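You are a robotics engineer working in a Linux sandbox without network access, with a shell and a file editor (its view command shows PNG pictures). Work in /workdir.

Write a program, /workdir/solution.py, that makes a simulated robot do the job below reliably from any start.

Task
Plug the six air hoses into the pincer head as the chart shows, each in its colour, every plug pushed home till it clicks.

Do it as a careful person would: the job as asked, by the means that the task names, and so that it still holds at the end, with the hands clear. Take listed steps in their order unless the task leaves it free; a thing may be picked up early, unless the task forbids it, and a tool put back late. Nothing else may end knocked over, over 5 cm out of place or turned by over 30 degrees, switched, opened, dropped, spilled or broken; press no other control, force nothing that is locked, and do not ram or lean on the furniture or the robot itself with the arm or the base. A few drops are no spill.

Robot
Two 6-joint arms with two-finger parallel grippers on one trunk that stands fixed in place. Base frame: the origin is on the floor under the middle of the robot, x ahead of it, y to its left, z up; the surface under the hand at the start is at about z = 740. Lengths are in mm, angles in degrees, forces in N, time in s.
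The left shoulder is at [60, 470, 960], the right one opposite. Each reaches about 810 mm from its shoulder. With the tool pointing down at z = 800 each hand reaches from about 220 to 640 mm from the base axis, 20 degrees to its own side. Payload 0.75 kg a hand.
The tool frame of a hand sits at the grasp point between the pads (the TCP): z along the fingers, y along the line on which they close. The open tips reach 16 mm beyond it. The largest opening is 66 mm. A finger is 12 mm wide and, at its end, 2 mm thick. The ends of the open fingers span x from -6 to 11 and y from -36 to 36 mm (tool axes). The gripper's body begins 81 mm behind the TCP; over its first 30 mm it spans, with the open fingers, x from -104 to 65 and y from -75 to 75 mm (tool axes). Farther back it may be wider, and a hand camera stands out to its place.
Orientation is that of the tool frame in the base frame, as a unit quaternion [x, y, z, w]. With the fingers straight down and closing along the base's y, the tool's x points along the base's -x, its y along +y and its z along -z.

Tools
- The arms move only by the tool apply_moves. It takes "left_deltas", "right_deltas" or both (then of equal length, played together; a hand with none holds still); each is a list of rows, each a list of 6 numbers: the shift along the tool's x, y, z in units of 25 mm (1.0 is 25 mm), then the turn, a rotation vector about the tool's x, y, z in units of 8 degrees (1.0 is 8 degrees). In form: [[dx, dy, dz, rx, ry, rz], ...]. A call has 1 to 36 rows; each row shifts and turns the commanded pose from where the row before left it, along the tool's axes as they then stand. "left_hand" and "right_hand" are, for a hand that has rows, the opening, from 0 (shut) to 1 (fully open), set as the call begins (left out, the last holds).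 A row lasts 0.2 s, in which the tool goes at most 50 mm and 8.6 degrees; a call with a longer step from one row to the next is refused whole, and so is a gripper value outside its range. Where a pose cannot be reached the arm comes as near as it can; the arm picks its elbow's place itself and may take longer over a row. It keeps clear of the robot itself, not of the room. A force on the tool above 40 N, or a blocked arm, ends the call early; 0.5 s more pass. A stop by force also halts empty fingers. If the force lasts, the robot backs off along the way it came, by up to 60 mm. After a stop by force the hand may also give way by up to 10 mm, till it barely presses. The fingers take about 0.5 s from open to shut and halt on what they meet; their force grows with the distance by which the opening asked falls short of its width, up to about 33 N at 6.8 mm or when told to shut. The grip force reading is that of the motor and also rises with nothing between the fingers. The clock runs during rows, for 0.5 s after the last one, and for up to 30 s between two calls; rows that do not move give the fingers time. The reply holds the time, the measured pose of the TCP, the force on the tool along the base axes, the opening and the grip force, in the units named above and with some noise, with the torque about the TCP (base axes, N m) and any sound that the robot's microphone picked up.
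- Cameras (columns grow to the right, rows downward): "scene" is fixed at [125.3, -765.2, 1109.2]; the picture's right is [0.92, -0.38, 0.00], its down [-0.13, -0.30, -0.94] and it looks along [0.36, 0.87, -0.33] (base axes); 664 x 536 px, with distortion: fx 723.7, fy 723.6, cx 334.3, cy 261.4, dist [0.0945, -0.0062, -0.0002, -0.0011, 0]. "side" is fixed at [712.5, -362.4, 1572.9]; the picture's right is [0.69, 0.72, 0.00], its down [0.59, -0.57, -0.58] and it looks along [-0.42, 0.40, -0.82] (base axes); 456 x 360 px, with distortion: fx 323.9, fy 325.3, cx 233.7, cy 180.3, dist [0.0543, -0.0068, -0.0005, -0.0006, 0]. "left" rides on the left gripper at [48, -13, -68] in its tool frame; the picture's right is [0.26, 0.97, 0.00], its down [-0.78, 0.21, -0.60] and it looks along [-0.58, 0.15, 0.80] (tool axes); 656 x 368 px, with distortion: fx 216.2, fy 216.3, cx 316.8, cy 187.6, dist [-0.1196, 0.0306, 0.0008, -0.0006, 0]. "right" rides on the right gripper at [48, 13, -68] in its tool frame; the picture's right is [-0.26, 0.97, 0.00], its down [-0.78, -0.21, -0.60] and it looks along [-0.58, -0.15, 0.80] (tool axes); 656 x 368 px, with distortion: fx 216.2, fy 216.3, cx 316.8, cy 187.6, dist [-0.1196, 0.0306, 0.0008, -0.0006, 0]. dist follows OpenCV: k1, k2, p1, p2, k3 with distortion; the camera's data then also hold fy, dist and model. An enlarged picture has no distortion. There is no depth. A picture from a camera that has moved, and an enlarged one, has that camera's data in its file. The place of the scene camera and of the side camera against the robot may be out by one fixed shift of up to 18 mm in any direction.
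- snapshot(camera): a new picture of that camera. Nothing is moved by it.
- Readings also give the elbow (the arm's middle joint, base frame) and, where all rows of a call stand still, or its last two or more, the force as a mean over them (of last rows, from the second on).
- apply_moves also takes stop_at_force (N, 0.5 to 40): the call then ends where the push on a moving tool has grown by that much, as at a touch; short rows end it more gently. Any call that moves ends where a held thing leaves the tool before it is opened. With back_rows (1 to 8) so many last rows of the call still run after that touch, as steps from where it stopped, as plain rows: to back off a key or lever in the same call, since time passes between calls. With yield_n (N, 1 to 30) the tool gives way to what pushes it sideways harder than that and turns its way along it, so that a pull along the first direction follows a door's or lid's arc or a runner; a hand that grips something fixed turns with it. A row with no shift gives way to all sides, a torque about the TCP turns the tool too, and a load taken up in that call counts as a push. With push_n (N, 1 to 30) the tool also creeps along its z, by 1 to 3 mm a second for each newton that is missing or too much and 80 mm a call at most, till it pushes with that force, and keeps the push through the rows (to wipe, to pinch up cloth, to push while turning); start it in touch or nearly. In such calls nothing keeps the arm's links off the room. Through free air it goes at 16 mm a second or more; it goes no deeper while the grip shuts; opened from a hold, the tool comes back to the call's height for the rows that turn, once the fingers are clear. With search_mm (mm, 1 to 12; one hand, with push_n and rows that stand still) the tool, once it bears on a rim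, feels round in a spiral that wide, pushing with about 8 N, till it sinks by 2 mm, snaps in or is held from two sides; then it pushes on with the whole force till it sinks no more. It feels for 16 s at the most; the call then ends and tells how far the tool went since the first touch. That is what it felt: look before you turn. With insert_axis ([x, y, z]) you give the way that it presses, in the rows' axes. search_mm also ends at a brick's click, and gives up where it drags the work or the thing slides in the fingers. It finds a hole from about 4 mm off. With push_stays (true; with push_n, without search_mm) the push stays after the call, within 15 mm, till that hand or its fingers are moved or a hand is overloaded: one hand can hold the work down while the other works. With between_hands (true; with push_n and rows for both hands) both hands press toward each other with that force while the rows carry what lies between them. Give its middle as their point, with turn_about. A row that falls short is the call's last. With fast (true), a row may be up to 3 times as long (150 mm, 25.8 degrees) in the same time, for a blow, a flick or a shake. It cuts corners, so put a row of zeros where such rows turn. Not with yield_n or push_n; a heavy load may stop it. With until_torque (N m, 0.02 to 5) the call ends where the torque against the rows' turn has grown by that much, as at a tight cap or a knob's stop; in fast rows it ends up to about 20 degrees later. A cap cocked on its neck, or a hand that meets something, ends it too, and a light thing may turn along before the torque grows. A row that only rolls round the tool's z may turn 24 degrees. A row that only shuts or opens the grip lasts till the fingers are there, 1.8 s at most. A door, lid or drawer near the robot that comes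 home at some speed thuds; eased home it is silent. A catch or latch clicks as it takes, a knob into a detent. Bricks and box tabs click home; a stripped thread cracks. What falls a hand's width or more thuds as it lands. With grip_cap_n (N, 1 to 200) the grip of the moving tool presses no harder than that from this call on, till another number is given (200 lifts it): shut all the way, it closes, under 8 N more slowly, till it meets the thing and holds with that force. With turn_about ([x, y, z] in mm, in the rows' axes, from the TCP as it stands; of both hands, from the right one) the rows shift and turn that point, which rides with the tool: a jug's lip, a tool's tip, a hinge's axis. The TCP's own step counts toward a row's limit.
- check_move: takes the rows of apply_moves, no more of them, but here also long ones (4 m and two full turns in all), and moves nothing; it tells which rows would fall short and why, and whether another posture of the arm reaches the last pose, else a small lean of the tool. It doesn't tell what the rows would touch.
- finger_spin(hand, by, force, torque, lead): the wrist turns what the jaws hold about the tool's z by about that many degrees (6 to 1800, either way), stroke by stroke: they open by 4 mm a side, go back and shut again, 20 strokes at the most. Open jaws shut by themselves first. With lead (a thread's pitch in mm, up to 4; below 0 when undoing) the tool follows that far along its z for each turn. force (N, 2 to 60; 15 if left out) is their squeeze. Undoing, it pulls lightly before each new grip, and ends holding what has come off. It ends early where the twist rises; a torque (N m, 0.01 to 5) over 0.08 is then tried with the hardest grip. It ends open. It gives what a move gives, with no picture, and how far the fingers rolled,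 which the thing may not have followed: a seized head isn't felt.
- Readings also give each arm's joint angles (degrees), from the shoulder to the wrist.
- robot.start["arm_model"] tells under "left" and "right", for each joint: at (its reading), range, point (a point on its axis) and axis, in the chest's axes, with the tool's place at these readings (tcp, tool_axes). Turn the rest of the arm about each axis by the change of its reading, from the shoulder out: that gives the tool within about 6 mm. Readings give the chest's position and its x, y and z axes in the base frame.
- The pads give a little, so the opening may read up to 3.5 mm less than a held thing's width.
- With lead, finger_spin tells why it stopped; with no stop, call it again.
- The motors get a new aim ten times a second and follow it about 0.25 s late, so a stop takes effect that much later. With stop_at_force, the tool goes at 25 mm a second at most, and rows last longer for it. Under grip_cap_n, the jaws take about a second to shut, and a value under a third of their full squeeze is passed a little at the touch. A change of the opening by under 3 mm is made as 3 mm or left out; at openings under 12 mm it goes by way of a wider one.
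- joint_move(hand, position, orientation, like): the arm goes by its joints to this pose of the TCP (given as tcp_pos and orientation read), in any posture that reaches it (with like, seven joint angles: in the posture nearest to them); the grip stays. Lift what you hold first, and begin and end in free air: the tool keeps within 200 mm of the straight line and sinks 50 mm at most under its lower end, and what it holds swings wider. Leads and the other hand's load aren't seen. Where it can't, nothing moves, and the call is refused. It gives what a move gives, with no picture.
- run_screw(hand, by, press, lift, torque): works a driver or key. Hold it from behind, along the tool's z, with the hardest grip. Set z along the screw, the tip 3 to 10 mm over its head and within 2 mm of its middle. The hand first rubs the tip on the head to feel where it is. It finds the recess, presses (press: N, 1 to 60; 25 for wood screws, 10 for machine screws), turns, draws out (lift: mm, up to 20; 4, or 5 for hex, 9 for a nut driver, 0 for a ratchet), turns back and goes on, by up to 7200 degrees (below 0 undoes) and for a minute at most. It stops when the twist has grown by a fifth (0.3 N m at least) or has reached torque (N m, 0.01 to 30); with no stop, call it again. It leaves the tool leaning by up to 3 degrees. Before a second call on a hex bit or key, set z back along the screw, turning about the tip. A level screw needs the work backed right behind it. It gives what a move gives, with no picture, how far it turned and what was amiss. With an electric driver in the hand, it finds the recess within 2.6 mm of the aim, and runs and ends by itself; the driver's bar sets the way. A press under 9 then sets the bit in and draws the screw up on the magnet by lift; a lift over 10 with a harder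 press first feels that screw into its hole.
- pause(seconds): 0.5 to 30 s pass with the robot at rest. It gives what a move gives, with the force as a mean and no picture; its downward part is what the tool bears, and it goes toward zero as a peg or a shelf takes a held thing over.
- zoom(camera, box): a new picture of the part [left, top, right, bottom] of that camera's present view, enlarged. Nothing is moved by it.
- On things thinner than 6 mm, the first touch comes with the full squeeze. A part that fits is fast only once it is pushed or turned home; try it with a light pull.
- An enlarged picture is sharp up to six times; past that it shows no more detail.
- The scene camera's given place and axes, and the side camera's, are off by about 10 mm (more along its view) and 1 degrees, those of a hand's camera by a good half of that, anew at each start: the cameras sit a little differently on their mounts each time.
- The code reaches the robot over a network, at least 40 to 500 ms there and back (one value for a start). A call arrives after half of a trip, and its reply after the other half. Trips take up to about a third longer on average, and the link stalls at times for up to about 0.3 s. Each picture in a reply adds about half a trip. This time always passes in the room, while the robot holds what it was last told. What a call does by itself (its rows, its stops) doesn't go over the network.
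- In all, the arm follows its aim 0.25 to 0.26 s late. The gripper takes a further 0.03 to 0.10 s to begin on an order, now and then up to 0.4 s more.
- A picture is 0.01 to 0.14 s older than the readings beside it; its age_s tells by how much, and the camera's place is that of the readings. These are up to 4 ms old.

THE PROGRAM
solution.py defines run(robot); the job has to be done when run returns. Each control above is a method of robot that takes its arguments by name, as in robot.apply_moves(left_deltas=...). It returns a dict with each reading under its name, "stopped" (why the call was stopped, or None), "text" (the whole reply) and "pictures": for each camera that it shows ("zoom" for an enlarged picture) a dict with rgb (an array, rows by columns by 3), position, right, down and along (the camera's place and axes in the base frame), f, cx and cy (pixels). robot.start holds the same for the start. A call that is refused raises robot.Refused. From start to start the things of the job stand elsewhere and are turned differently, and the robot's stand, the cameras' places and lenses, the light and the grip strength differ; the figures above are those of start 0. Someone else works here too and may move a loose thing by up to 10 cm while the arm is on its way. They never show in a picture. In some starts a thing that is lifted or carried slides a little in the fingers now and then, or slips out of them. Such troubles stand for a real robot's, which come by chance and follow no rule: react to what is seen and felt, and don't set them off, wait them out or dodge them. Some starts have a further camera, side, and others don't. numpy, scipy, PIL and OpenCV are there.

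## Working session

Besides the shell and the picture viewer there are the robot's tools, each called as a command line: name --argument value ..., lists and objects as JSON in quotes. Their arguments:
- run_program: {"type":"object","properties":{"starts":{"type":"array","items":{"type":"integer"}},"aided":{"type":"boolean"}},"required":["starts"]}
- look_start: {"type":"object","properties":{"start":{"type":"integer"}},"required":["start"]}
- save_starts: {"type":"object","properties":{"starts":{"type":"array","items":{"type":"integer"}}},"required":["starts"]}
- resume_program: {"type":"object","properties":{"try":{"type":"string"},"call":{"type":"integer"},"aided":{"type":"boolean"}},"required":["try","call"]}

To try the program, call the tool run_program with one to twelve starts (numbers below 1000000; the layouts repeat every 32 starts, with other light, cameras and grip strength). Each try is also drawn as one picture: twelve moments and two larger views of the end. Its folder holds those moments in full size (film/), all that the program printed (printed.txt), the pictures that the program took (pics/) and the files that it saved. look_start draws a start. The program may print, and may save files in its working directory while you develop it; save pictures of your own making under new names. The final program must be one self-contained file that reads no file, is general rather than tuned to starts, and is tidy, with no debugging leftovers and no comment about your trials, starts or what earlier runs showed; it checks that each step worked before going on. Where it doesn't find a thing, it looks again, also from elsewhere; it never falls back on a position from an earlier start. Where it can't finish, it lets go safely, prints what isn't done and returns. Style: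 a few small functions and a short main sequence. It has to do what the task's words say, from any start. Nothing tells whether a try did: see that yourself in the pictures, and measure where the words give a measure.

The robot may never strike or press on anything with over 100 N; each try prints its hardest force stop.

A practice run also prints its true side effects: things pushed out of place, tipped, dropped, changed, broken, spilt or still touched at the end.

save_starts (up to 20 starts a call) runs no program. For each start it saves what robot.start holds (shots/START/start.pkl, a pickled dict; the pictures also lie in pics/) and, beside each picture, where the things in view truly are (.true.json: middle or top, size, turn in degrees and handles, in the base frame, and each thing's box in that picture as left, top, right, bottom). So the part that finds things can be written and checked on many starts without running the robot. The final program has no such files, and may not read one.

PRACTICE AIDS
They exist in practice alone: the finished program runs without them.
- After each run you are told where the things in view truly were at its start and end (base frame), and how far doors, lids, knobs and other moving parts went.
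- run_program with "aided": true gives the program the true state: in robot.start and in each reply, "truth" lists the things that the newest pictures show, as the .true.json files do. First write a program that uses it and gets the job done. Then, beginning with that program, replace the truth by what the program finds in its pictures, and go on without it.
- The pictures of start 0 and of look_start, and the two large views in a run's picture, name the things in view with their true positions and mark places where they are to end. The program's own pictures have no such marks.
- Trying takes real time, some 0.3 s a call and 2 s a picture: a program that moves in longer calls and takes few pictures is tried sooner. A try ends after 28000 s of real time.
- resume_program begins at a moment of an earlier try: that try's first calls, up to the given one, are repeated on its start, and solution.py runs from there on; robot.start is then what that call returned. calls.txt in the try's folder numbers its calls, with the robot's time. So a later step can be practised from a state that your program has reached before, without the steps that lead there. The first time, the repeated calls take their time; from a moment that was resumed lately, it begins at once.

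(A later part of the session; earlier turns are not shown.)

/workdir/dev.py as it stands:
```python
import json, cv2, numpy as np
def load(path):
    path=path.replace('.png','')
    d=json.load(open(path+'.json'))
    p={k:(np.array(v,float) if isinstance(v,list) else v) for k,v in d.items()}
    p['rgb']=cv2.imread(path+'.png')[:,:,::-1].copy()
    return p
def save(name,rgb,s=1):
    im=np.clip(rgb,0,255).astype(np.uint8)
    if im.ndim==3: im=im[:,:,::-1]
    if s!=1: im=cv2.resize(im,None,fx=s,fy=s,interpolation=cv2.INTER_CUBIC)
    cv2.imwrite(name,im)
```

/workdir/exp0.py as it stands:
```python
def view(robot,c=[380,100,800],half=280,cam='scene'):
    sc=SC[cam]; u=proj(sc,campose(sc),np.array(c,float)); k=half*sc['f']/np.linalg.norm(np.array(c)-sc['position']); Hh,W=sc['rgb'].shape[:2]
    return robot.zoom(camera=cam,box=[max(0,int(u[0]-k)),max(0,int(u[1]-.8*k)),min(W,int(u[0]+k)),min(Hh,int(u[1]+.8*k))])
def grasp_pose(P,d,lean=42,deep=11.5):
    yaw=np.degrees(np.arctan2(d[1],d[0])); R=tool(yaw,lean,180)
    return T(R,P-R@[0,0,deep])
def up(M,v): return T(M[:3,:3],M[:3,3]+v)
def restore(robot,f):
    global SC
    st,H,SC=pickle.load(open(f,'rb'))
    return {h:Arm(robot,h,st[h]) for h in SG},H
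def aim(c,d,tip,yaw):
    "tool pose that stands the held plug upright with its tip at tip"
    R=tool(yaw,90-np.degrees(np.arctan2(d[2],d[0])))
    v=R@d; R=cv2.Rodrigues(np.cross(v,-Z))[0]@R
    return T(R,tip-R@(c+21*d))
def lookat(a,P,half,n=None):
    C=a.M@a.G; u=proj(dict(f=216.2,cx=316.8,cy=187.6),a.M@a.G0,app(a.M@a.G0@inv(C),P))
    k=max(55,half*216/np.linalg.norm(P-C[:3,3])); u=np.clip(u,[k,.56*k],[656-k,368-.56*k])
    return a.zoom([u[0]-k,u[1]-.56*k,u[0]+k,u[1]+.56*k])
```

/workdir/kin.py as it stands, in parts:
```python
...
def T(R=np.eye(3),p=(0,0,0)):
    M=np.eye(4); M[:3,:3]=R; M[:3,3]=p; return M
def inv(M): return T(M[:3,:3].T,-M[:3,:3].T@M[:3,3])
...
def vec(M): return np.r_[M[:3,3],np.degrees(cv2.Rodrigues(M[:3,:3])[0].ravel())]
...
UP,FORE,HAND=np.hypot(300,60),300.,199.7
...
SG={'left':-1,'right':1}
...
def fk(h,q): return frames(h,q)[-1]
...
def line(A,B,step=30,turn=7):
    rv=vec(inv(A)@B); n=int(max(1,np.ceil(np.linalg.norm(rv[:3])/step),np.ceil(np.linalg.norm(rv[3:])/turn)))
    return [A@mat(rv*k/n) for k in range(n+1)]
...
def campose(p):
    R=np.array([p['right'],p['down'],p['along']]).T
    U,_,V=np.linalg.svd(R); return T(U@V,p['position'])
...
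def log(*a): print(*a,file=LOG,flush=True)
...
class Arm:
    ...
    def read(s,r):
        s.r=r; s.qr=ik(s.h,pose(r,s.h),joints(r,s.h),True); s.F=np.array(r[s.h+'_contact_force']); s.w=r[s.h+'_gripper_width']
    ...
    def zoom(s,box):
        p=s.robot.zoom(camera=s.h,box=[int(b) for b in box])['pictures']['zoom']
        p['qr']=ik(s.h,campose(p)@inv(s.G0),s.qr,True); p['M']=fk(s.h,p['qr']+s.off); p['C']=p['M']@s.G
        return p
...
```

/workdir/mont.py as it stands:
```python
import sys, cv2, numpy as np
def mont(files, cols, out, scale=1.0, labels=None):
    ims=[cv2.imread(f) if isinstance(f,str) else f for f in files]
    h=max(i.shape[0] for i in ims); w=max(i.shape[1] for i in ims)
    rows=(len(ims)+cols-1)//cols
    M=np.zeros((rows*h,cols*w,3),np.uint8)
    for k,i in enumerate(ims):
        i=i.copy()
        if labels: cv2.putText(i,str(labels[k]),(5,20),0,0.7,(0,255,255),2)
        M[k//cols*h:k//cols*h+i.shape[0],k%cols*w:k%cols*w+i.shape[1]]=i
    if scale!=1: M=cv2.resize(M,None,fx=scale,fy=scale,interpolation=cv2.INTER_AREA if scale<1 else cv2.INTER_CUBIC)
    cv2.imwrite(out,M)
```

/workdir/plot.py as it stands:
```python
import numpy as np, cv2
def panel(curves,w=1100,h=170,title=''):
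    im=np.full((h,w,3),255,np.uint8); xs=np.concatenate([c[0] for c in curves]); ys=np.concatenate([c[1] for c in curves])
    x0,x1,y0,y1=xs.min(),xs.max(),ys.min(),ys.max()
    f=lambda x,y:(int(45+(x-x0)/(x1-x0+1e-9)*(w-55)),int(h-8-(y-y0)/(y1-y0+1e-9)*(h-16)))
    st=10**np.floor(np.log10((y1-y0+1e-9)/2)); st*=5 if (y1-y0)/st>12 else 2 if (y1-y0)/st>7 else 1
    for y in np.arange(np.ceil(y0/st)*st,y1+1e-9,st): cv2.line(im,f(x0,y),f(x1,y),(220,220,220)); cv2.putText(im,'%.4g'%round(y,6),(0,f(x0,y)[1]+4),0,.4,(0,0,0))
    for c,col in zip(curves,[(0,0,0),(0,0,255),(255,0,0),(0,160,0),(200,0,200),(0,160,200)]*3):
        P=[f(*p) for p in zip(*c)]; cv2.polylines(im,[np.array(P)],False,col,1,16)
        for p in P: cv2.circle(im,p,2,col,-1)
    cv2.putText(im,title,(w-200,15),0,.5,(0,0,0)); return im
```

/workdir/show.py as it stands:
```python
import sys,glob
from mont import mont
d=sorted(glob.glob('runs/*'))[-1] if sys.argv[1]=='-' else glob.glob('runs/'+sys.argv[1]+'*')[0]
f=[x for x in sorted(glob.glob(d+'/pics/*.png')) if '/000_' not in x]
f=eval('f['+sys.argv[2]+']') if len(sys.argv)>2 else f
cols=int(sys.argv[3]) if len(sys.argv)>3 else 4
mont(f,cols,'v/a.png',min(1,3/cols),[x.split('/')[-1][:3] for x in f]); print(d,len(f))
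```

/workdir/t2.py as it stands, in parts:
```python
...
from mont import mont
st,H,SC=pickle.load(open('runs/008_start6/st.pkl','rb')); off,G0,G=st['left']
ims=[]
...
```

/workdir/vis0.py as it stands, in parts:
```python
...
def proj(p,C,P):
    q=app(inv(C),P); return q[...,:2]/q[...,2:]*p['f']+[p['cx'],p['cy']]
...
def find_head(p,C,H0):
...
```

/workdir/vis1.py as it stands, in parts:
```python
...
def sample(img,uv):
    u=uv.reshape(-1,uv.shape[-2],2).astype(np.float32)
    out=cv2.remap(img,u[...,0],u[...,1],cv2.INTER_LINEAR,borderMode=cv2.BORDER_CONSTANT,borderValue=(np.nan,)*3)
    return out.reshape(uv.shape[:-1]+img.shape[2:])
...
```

```bash
cd /workdir; cat runs/012*/log.txt | cut -c1-150
```

```text
r 2.8 p [ 330.5 -397.7  999.4] e [ 0.5  2.3 -0.6] [ 0.6  0.1 -0.2] F [4.8 1.9 2.2] q [ 15. -14. 117.   1.  77.  -5.] w 65.9 0.1 
q [ 63.2   18.92 110.55 -68.57  39.74 104.77]
dq [ 0.    1.23  0.43 -1.89 -0.58  2.45]
0 [ 3.9 -0.7  6.1] [3.8 0.  6.9] [-0.3  -0.31 -0.57 -0.07  0.25 -0.11]
0 [-0.3 -0.5 -0.4] [-0.4 -1.   0.5] [-0.24 -0.44 -0.39 -0.3   0.27  0.28]
0 [-1.4 -0.2 -1. ] [-1.1 -0.9 -0.6] [-0.09 -0.53 -0.28 -0.21  0.15  0.16]
0 [ 0.4  0.6 -0.8] [0.3 0.4 0. ] [-0.28 -0.41 -0.55  0.06  0.39 -0.03]
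0 [0.2 0.2 0.1] [ 0.1  0.3 -0.1] [-0.23 -0.52 -0.5  -0.12  0.34  0.29]
0 [ 0.2  0.6 -0.9] [ 0.4  0.1 -0.4] [-0.29 -0.47 -0.41 -0.15  0.2   0.36]
1 [4.3 0.5 6.5] [ 3.9 -0.6  7.8] [-0.34 -0.4  -0.47 -0.18  0.44  0.12]
1 [-0.2  0.5 -0.6] [-0.4 -0.1 -0.7] [-0.22 -0.49 -0.41 -0.32  0.49  0.58]
1 [ 0.1  0.7 -0.6] [0.3 0.5 0.4] [-0.23 -0.42 -0.44 -0.14  0.48  0.05]
1 [ 0.3  1.  -0.2] [ 0.2  0.7 -0. ] [-0.37 -0.63 -0.14 -0.56  0.02  0.37]
1 [0.1 0.8 0. ] [0.1 0.7 0.7] [-0.27 -0.55 -0.37 -0.15  0.38  0.05]
1 [ 0.5  1.2 -0.1] [0.7 1.  0. ] [-0.33 -0.54 -0.36 -0.18  0.37  0.15]
2 [2.9 0.5 7.5] [3.2 0.3 7.5] [-0.3  -0.79 -0.1  -0.2   0.05  0.33]
2 [ 0.2  0.4 -0.6] [ 0.3  0.1 -0.5] [-0.32 -0.65 -0.21 -0.13  0.23  0.19]
2 [-0.1  0.2 -0.5] [ 0.6 -0.2  0.2] [-0.27 -0.53 -0.32 -0.06  0.4   0.23]
2 [ 0.1  0.3 -0.9] [ 0.3  0.  -0.8] [-0.26 -0.44 -0.3  -0.27  0.47  0.31]
2 [ 0.6 -0.1 -0.8] [ 0.5 -0.3 -0.9] [-0.4  -0.49 -0.29 -0.29  0.09  0.45]
2 [ 0.4  0.1 -1.3] [ 0.8 -0.4 -0.9] [-0.42 -0.51 -0.15 -0.48 -0.06  0.45]
q [ 25.64  31.27  89.09  58.24  52.   -99.19]
dq [ 0.    0.99  0.44  0.97 -0.74 -1.55]
0 [3.  1.1 5.4] [3.4 0.8 5.3] [-0.35 -0.36 -0.18  0.48  0.14 -0.22]
0 [-0.4  0.9  0.1] [0.  0.5 0.2] [-0.39 -0.48  0.    0.51  0.02 -0.45]
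0 [-0.2 -0.5 -2. ] [ 0.2 -0.9 -0.1] [-0.35 -0.01 -0.45  0.34  0.34 -0.16]
0 [ 0.1 -0.4 -0.8] [ 0.8 -0.6  0.1] [-0.32 -0.34 -0.04  0.71 -0.2  -0.48]
0 [-0.5 -0.9 -0.2] [ 0.2 -1.3  0.5] [-0.23 -0.36 -0.23  0.35  0.02 -0.14]
0 [ 0.3 -1.4  0. ] [ 0.2 -2.  -0.2] [-0.18 -0.36 -0.22  0.52 -0.29 -0.17]
1 [3.9 0.5 6.1] [4.5 0.3 6.5] [-0.31 -0.36 -0.3   0.56 -0.04 -0.26]
1 [-0.7  0.3 -0.8] [-0.7 -0.4 -0.7] [-0.3  -0.35 -0.3   0.42 -0.02 -0.07]
1 [-0.   0.4 -0.2] [ 0.2 -0.3  0.3] [-0.23 -0.39 -0.2   0.51 -0.24 -0.19]
1 [ 0.2  0.9 -0.6] [-0.  -0.5 -0.2] [-0.42 -0.14 -0.46  0.6   0.32 -0.45]
1 [-1.1  0.2 -1.4] [-0.7 -0.2 -0.3] [-0.21 -0.27 -0.15  0.56 -0.06 -0.19]
1 [-0.9  0.1 -0.4] [-0.9 -1.2 -0.3] [-0.25 -0.34 -0.14  0.75 -0.01 -0.58]
2 [ 3.4 -0.4  5.3] [ 3.3 -1.3  5.7] [-0.22 -0.18 -0.44  0.55  0.09 -0.3 ]
2 [0.3 0.1 0.3] [-0.1  0.  -0.2] [-0.02 -0.35 -0.46  0.15 -0.29  0.26]
2 [-0.6  0.7 -0.8] [-0.1 -0.1 -0.6] [-0.15 -0.19 -0.36  0.44  0.11  0.08]
2 [-0.8  0.1 -1.8] [-0.3 -0.6 -0.8] [-0.1  -0.09 -0.26  0.74 -0.05 -0.31]
2 [-0.3 -0.9 -1.3] [-0.6 -1.  -1.2] [-0.   -0.06 -0.37  0.83 -0.22 -0.49]
2 [-0.4 -0.7 -1.9] [-0.1 -1.  -1.2] [ 0.07 -0.11 -0.3   0.56 -0.43 -0.26]
q [ 62.38  52.77  48.78 -46.19  54.66  72.05]
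dq [ 0.    0.65  0.7  -0.7  -0.93  1.2 ]
0 [ 2.  -1.1  1.1] [ 2.4 -2.3  4. ] [-0.05  0.62 -1.31  0.06  0.56 -0.24]
0 [0.8 0.3 0.3] [ 0.6  0.7 -1.1] [-0.14  0.41 -1.39  0.03  0.26 -0.17]
0 [ 0.3  0.4 -2.2] [ 0.8 -0.6  0.7] [-0.11  0.86 -1.62 -0.09  0.61 -0.03]
0 [ 1.2 -0.5 -0.9] [ 1.4 -0.7 -0.4] [-0.19  0.86 -1.8  -0.02  0.35 -0.1 ]
0 [ 1.3  0.9 -4. ] [ 1.3  0.4 -0.8] [-0.23  1.21 -2.09  0.25  0.87 -0.46]
0 [ 0.1 -0.4 -0.4] [ 0.2 -1.2  0.7] [-0.13  0.79 -1.9   0.33  0.67 -0.39]
1 [ 4.3 -1.6  2. ] [ 4.1 -2.   1.1] [-0.15  0.93 -1.87 -0.27  0.54 -0.03]
1 [ 0.6 -0.5  2.2] [ 0.6 -0.5  2.2] [-0.16  1.04 -2.33 -0.08  0.71 -0.21]
1 [1.  0.4 0.8] [ 0.6  0.2 -0. ] [-0.21  1.11 -2.57 -0.14  0.92 -0.26]
1 [ 0.1  0.3 -0.9] [ 0.2 -0.8  0.7] [-0.25  1.08 -2.42  0.41  0.76 -0.56]
1 [ 1.2  0.4 -0.7] [ 0.5 -0.5  0.6] [-0.27  1.17 -2.46 -0.05  0.69 -0.45]
1 [ 0.3 -0.4 -0.9] [ 0.4 -0.1 -1. ] [-0.14  1.49 -3.12  0.22  1.26 -0.81]
2 [ 4.6 -3.3  2.6] [ 4.6 -3.1  2.2] [-0.17  1.4  -3.04  0.42  0.99 -1.05]
2 [0.2 0.2 1.7] [ 0.4 -0.6  1.6] [-0.14  1.15 -2.66  0.04  0.94 -0.54]
2 [-0.8  0.7 -1.5] [-0.4 -0.4 -0.5] [-0.16  1.26 -2.77  0.53  1.02 -0.82]
2 [ 0.2  0.6 -2.2] [-0.3  0.7 -1.6] [-0.17  1.33 -2.57 -0.09  0.67 -0.18]
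2 [ 0.1  1.2 -1.8] [ 0.   0.8 -2.5] [-0.19  1.3  -2.68  0.14  0.95 -0.59]
2 [-0.4  1.  -1.8] [-0.1 -0.2 -0.9] [-0.1   1.19 -2.32 -0.32  0.73  0.02]
```

```bash
cd /workdir; python3 -c "
import json
d=json.load(open('shots/0/pics/000_side.true.json'));print(json.dumps(d)[:1500])"; cat > t.py <<'E'
exec(open('kin.py').read()+open('exp0.py').read())
import json,glob
def things(n):
    o={}
    for f in glob.glob(f'shots/{n}/pics/*.true.json'):
        d=json.load(open(f)); d=d if isinstance(d,list) else d['things']
        for t in d: o[tuple(t['middle'])]=t
    return list(o.values())
E
python3 -c "
exec(open('t.py').read()); print(things(0)[:3])"
```

```text
{"time_s": 0.0, "things": [{"name": "blue air hose", "centre": [282.0, 370.0, 743.0], "corners": [[310.0, 294.0, 747.0], [297.0, 432.0, 742.0], [260.0, 432.0, 742.0], [266.0, 290.0, 747.0]], "top_z": 747.0, "box": [280, 110, 314, 136]}, {"name": "blue hose plug", "centre": [268.0, 269.0, 747.0], "size": [14.0, 14.0, 42.0], "yaw": 5.0, "tilt": 90, "foot_top_z": [740.0, 754.0], "box": [272, 128, 280, 137]}, {"name": "blue hose plug", "centre": [312.0, 273.0, 747.0], "size": [14.0, 14.0, 42.0], "yaw": 6.0, "tilt": 90, "foot_top_z": [740.0, 754.0], "box": [282, 135, 291, 144]}, {"name": "red air hose", "centre": [422.0, 379.0, 743.0], "corners": [[448.0, 434.0, 742.0], [413.0, 441.0, 742.0], [388.0, 306.0, 747.0], [431.0, 299.0, 747.0]], "top_z": 747.0, "box": [311, 131, 350, 156]}, {"name": "red hose plug", "centre": [384.0, 285.0, 747.0], "size": [14.0, 14.0, 42.0], "yaw": -9.0, "tilt": 90, "foot_top_z": [740.0, 754.0], "box": [301, 145, 311, 154]}, {"name": "red hose plug", "centre": [427.0, 278.0, 747.0], "size": [14.0, 14.0, 42.0], "yaw": 170.0, "tilt": 90, "foot_top_z": [740.0, 754.0], "box": [309, 154, 321, 162]},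 {"name": "red air hose", "centre": [524.0, 373.0, 743.0], "corners": [[569.0, 307.0, 747.0], [521.0, 435.0, 742.0], [487.0, 424.0, 742.0], [527.0, 293.0, 747.0]], "top_z": 747.0, "box": [344, 145, 369, 179]}, {"name": "red hose plug", "centre": [534.0, 273.0, 747.0], "size": [14.0, 14.0, 42.0], "yaw": 19.0, "tilt": 90, "foot_top_z": [740.0, 754.0], "box": [339, 1Traceback (most recent call last):
  File "<string>", line 2, in <module>
    exec(open('t.py').read()); print(things(0)[:3])
                                     ~~~~~~^^^
  File "<string>", line 7, in things
KeyError: 'middle'
```

```bash
cd /workdir; cat > truth.py <<'E'
import json,glob,numpy as np
def things(n):
    o={}
    for f in glob.glob(f'/workdir/shots/{n}/pics/*.true.json'):
        for t in json.load(open(f))['things']: o[tuple(t['centre'])]=t
    return list(o.values())
def plugs(n):
    th=things(n); hs=[t for t in th if 'air' in t['name']]; o=[]
    for t in th:
        if 'plug' in t['name']:
            c=np.array(t['centre']); y=np.radians(t['yaw']); d=np.array([np.sin(y),-np.cos(y),0])
            hh=min(hs,key=lambda h:np.linalg.norm(np.array(h['centre'])-c)); side='left' if hh['centre'][1]>c[1] else 'right'
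            if (d[1]>0)!=(side=='right'): d=-d
            o.append((side,t['name'].split()[0],c,d))
    return o
E
cat > t.py <<'E'
exec(open('kin.py').read()+open('exp0.py').read())
from truth import *
for n in range(32):
    s=''
    for side,col,c,d in sorted(plugs(n),key=lambda p:(p[0],p[2][0])):
        best=[]
        for lean in (42,30,15,0,-15,-30):
            M=grasp_pose(c-6*d,d,lean); w=M[:3,3]-HAND*M[:3,2]-[60,-SG[side]*470,960]
            best.append(np.linalg.norm(w))
        s+=' %s%d/%d(%d|%d)'%(side[0],c[0],c[1],best[0],min(best)) if best[0]>585 else ' '+side[0]+'.'
    print(n,s)
E
python3 t.py
```

```text
0  l. l. l. l. l. l. r. r. r. r.
1  l. l. l. l. l. l. r. r. r. r.
2  l. l. l. l. l. l. r. r. r. r.
3  l. l. l. l. l. l. r. r. r. r.
4  l. l. l. l. l. r. r. r423/298(781|781) r. r.
5  l. l. l. l. l. l. r. r. r. r.
6  l. l. l. l. l. l. r. r. r. r.
7  l. l. l. l. l. l. r. r. r. r.
8  l. l. l. l. l573/228(585|567) l612/209(629|610) r. r. r. r.
9  l. l. l. l. l551/172(609|571) l585/146(652|613) r. r. r. r.
10  l. l. l. l. l. l. r. r. r. r.
11  l. l. l. l. l. l. r. r. r. r.
12  l. l. l. l. l. l. r. r. r. r.
13  l. l. l. l. l498/224(597|457) l. r. r. r. r.
14  l. l. l. l. l. l. r. r. r. r.
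15  l. l. l. l. l. l. r. r. r. r.
16  l. l. l. l. l. l. r. r. r. r.
17  l. l. l. l. l592/167(602|600) l634/153(649|646) r. r. r. r.
18  l. l. l. l. l623/219(633|616) l663/201(678|660) r. r. r. r.
19  l. l. l. l. l. l614/187(623|617) r. r. r. r.
20  l. l. l. l. l. r. r. r318/278(646|646) r. r.
21  l. l. l. l. l599/121(658|642) l636/97(704|686) r. r. r. r.
22  l. l. l. l. l. l639/330(622|595) r. r. r. r.
23  l. l. l. l. l. l. r. r. r. r.
24  l. l. l. l. l. l. r. r. r. r.
25  l. l. l. l. l. l597/168(589|589) r. r. r. r.
26  l. l. l. l. l. l. r. r. r. r.
27  l. l. l. l. l. l. r. r. r. r.
28  l. l. l. l. l652/297(635|616) l694/284(680|660) r. r. r. r.
29  l. l. l. l. l. l684/286(604|604) r. r. r. r.
30  l. l. l. l. l. l. r. r. r. r.
31  l. l. l. l. l. l. r. r. r. r.
```

```bash
cd /workdir; ls runs/008_start6/pics | grep png | tr '\n' ' '; python3 show.py 008 ":6" 2
```

```text
000_left.png 000_right.png 000_scene.png 000_side.png 005_zoom.png 008_zoom.png 010_zoom.png 013_zoom.png 016_zoom.png 020_zoom.png 025_zoom.png 028_zoom.png 031_zoom.png 033_zoom.png 036_zoom.png 038_zoom.png 042_zoom.png runs/008_start6 6
```

View /workdir/v/a.png

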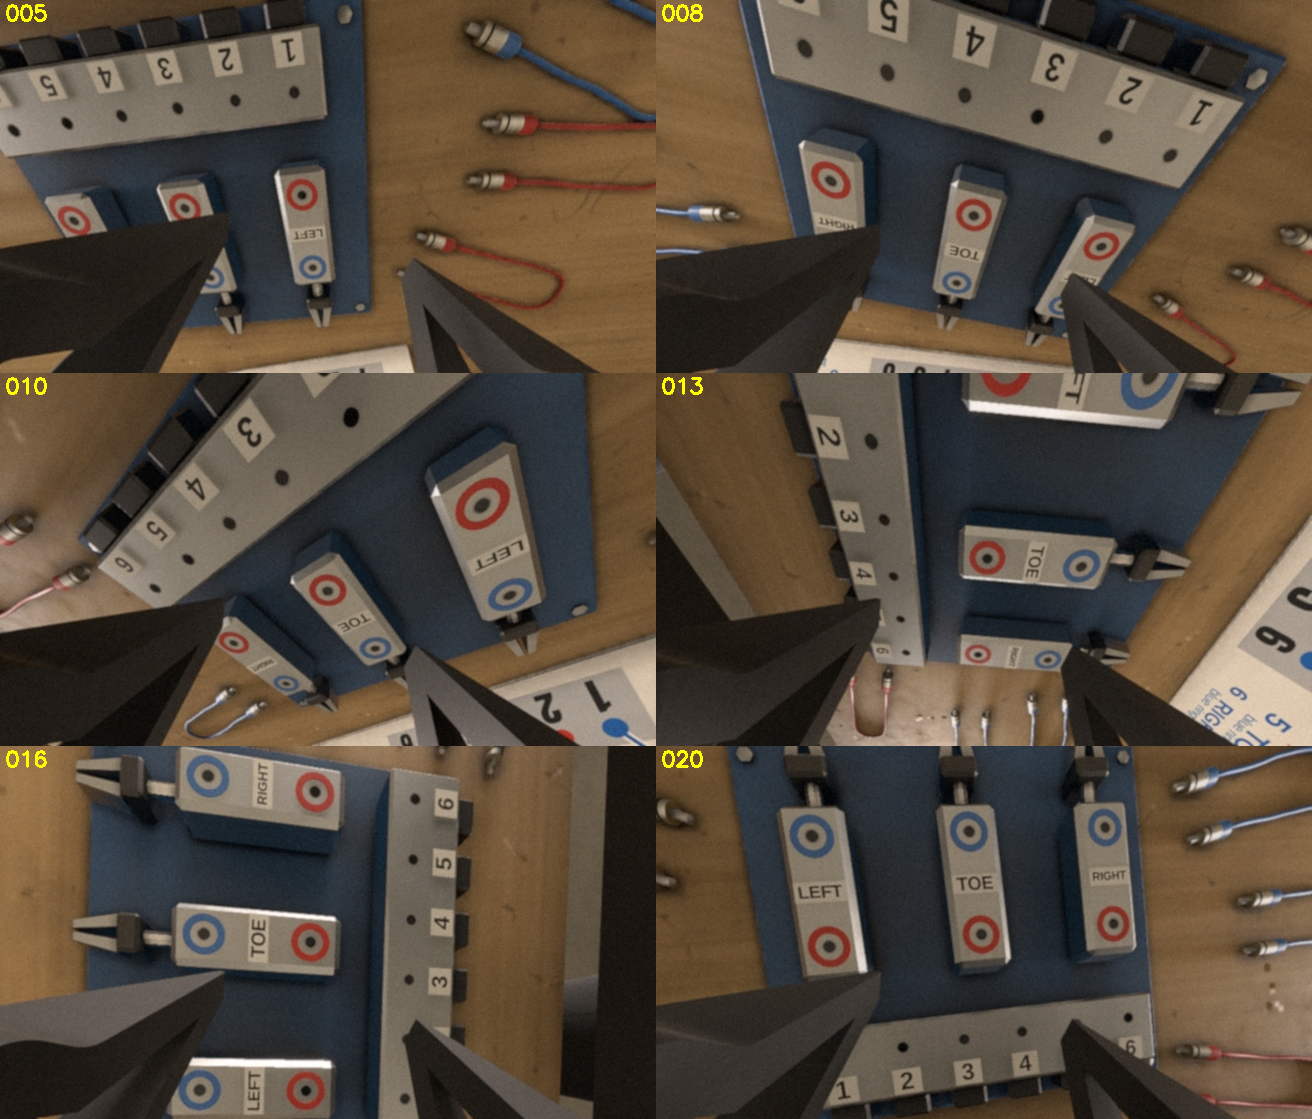

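```bash
cd /workdir; cat > t.py <<'E'
exec(open('kin.py').read()+open('vis0.py').read()+open('vis1.py').read())
from dev import *; import glob
st,H,SC=pickle.load(open('runs/008_start6/st.pkl','rb')); print(H,st)
V=[]
for f in sorted(glob.glob('runs/008_start6/pics/*zoom.png'))[:10]:
    p=load(f); r=find_head(p,campose(p),H)
    if r: V.append((p,r[0]))
def rect(p,C,z):
    g=np.stack(np.meshgrid(np.arange(260,-100,-.5),np.arange(180,-180,-.5),indexing='ij'),-1); P=np.dstack([g,g[...,:1]*0+z])
    return sample(p['rgb'].astype(np.float32),proj(p,C,P))
out=[]
for z in (0,-32):
    im=np.nan_to_num(np.nanmedian([rect(p,C,z) for p,C in V],axis=0))*1.3
    im=np.ascontiguousarray(im.clip(0,255).astype(np.uint8))
    for x in range(-100,260,50): cv2.line(im,(0,int((260-x)*2)),(720,int((260-x)*2)),(255,255,0)); cv2.putText(im,str(x),(0,int((260-x)*2)),0,.5,(255,255,255))
    for y in range(-150,180,50): cv2.line(im,(int((180-y)*2),0),(int((180-y)*2),720),(255,255,0)); cv2.putText(im,str(y),(int((180-y)*2),15),0,.5,(255,255,255))
    out.append(im)
save('v/a.png',np.hstack(out))
# plane sweep on plate edge and table
for z in range(-50,-24,2):
    R=np.array([rect(p,C,z) for p,C in V]); g=np.log(R[...,2]+8)-np.log(R[...,0]+8); g=np.clip(g,-.3,.3)
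    d=np.nanmean(abs(g-np.nanmedian(g,0)),0)
    print(z,np.nanmean(d[80:400,70:120]).round(4),np.nanmean(d[80:400,600:650]).round(4),np.nanmean(d[60:130,220:300]).round(4))
E
python3 t.py 2>&1 | grep -v Warn
```

```text
[[  1.     0.01   0.   342.56]
 [ -0.01   1.     0.   -50.94]
 [  0.     0.     1.   784.62]
 [  0.     0.     0.     1.  ]] {'left': (array([-0.55, -0.41,  0.12,  1.42, -0.89, -1.57]), array([[  0.26,  -0.78,  -0.58,  47.44],
       [  0.97,   0.21,   0.15, -13.95],
       [  0.  ,  -0.6 ,   0.8 , -68.41],
       [  0.  ,   0.  ,   0.  ,   1.  ]]), array([[  0.25,  -0.78,  -0.57,  53.6 ],
       [  0.97,   0.2 ,   0.15, -13.81],
       [  0.  ,  -0.59,   0.8 , -73.94],
       [  0.  ,   0.  ,   0.  ,   1.  ]])), 'right': (array([-1.  , -0.55,  0.49,  1.94, -1.22, -0.91]), array([[ -0.26,  -0.78,  -0.58,  47.63],
       [  0.97,  -0.21,  -0.15,  13.04],
       [  0.  ,  -0.6 ,   0.8 , -67.23],
       [  0.  ,   0.  ,   0.  ,   1.  ]]), array([[ -0.25,  -0.77,  -0.58,  44.75],
       [  0.97,  -0.2 ,  -0.16,   9.62],
       [  0.01,  -0.6 ,   0.8 , -61.74],
       [  0.  ,   0.  ,   0.  ,   1.  ]]))}
-50 0.1724 0.1225 0.0851
-48 0.173 0.1267 0.0844
-46 0.1732 0.1312 0.0766
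-44 0.1735 0.1363 0.068
-42 0.1733 0.1419 0.0599
-40 0.1729 0.1474 0.0524
-38 0.1718 0.1514 0.0465
-36 0.1704 0.1546 0.0441
-34 0.1686 0.1571 0.045
-32 0.1673 0.1589 0.0481
-30 0.1677 0.1598 0.0517
-28 0.1684 0.1581 0.0556
-26 0.1677 0.1542 0.0595
```

View /workdir/v/a.png

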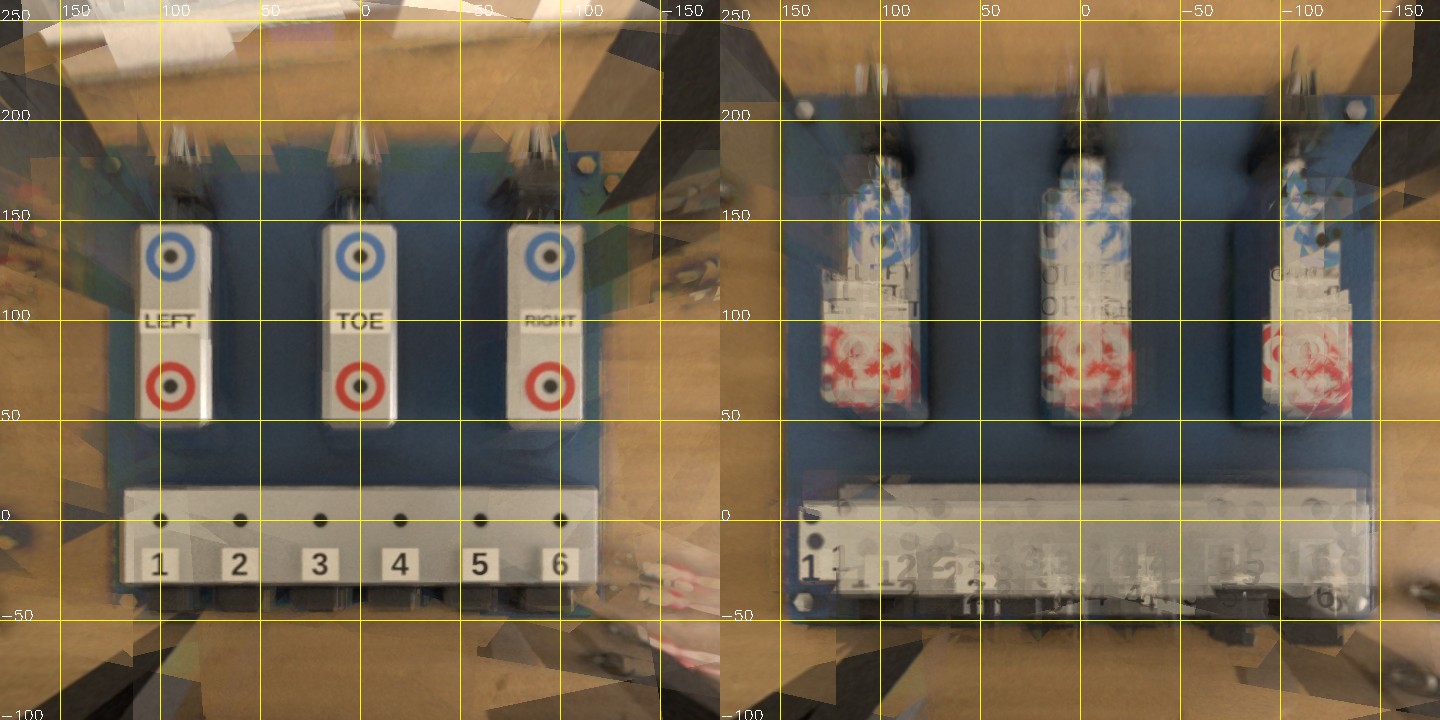

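```bash
cd /workdir; cat > t.py <<'E'
exec(open('kin.py').read())
from plot import *
D=np.load('runs/011_start6/D.npy')
def jac(h,q):
    M=fk(h,q); return np.stack([np.r_[(fk(h,q+e*.01)[:3,3]-M[:3,3])/1000,np.radians(vec(fk(h,q+e*.01)@inv(M))[3:])]/np.radians(.01) for e in np.eye(6)],1)
tau=np.array([jac('left',d[7:13]).T@d[13:19] for d in D]); e=np.radians(D[:,7:13]-D[:,1:7]); I=[]
for j in range(6):
    s=slice(6+32*j,6+32*(j+1))
    k=np.polyfit(e[s,j],tau[s,j],1); print(j,k,np.corrcoef(e[s,j],tau[s,j])[0,1],tau[s,j].std(),tau[s,j].min(),tau[s,j].max())
E
python3 t.py
```

```text
0 [20.43  0.33] 0.33959899109719327 0.3321011366935245 -0.41460914142466987 1.0069316942642796
1 [71.36  0.28] 0.8719640587399405 0.7768402930704768 -1.2361037442526226 1.7706672038140294
2 [125.26  -0.1 ] 0.8994238800857582 0.9706960427273105 -1.5015344386696712 1.7196630766762846
3 [6.55 0.04] 0.6214730922997654 0.09449916596701893 -0.1637718559799477 0.22597842055039613
4 [ 7.49 -0.01] 0.42476153981350706 0.09022830622153664 -0.15697497655706527 0.1839693937322623
5 [2.81 0.02] 0.5293409039603486 0.03858379645293261 -0.026486176068173436 0.11199450602338838
```

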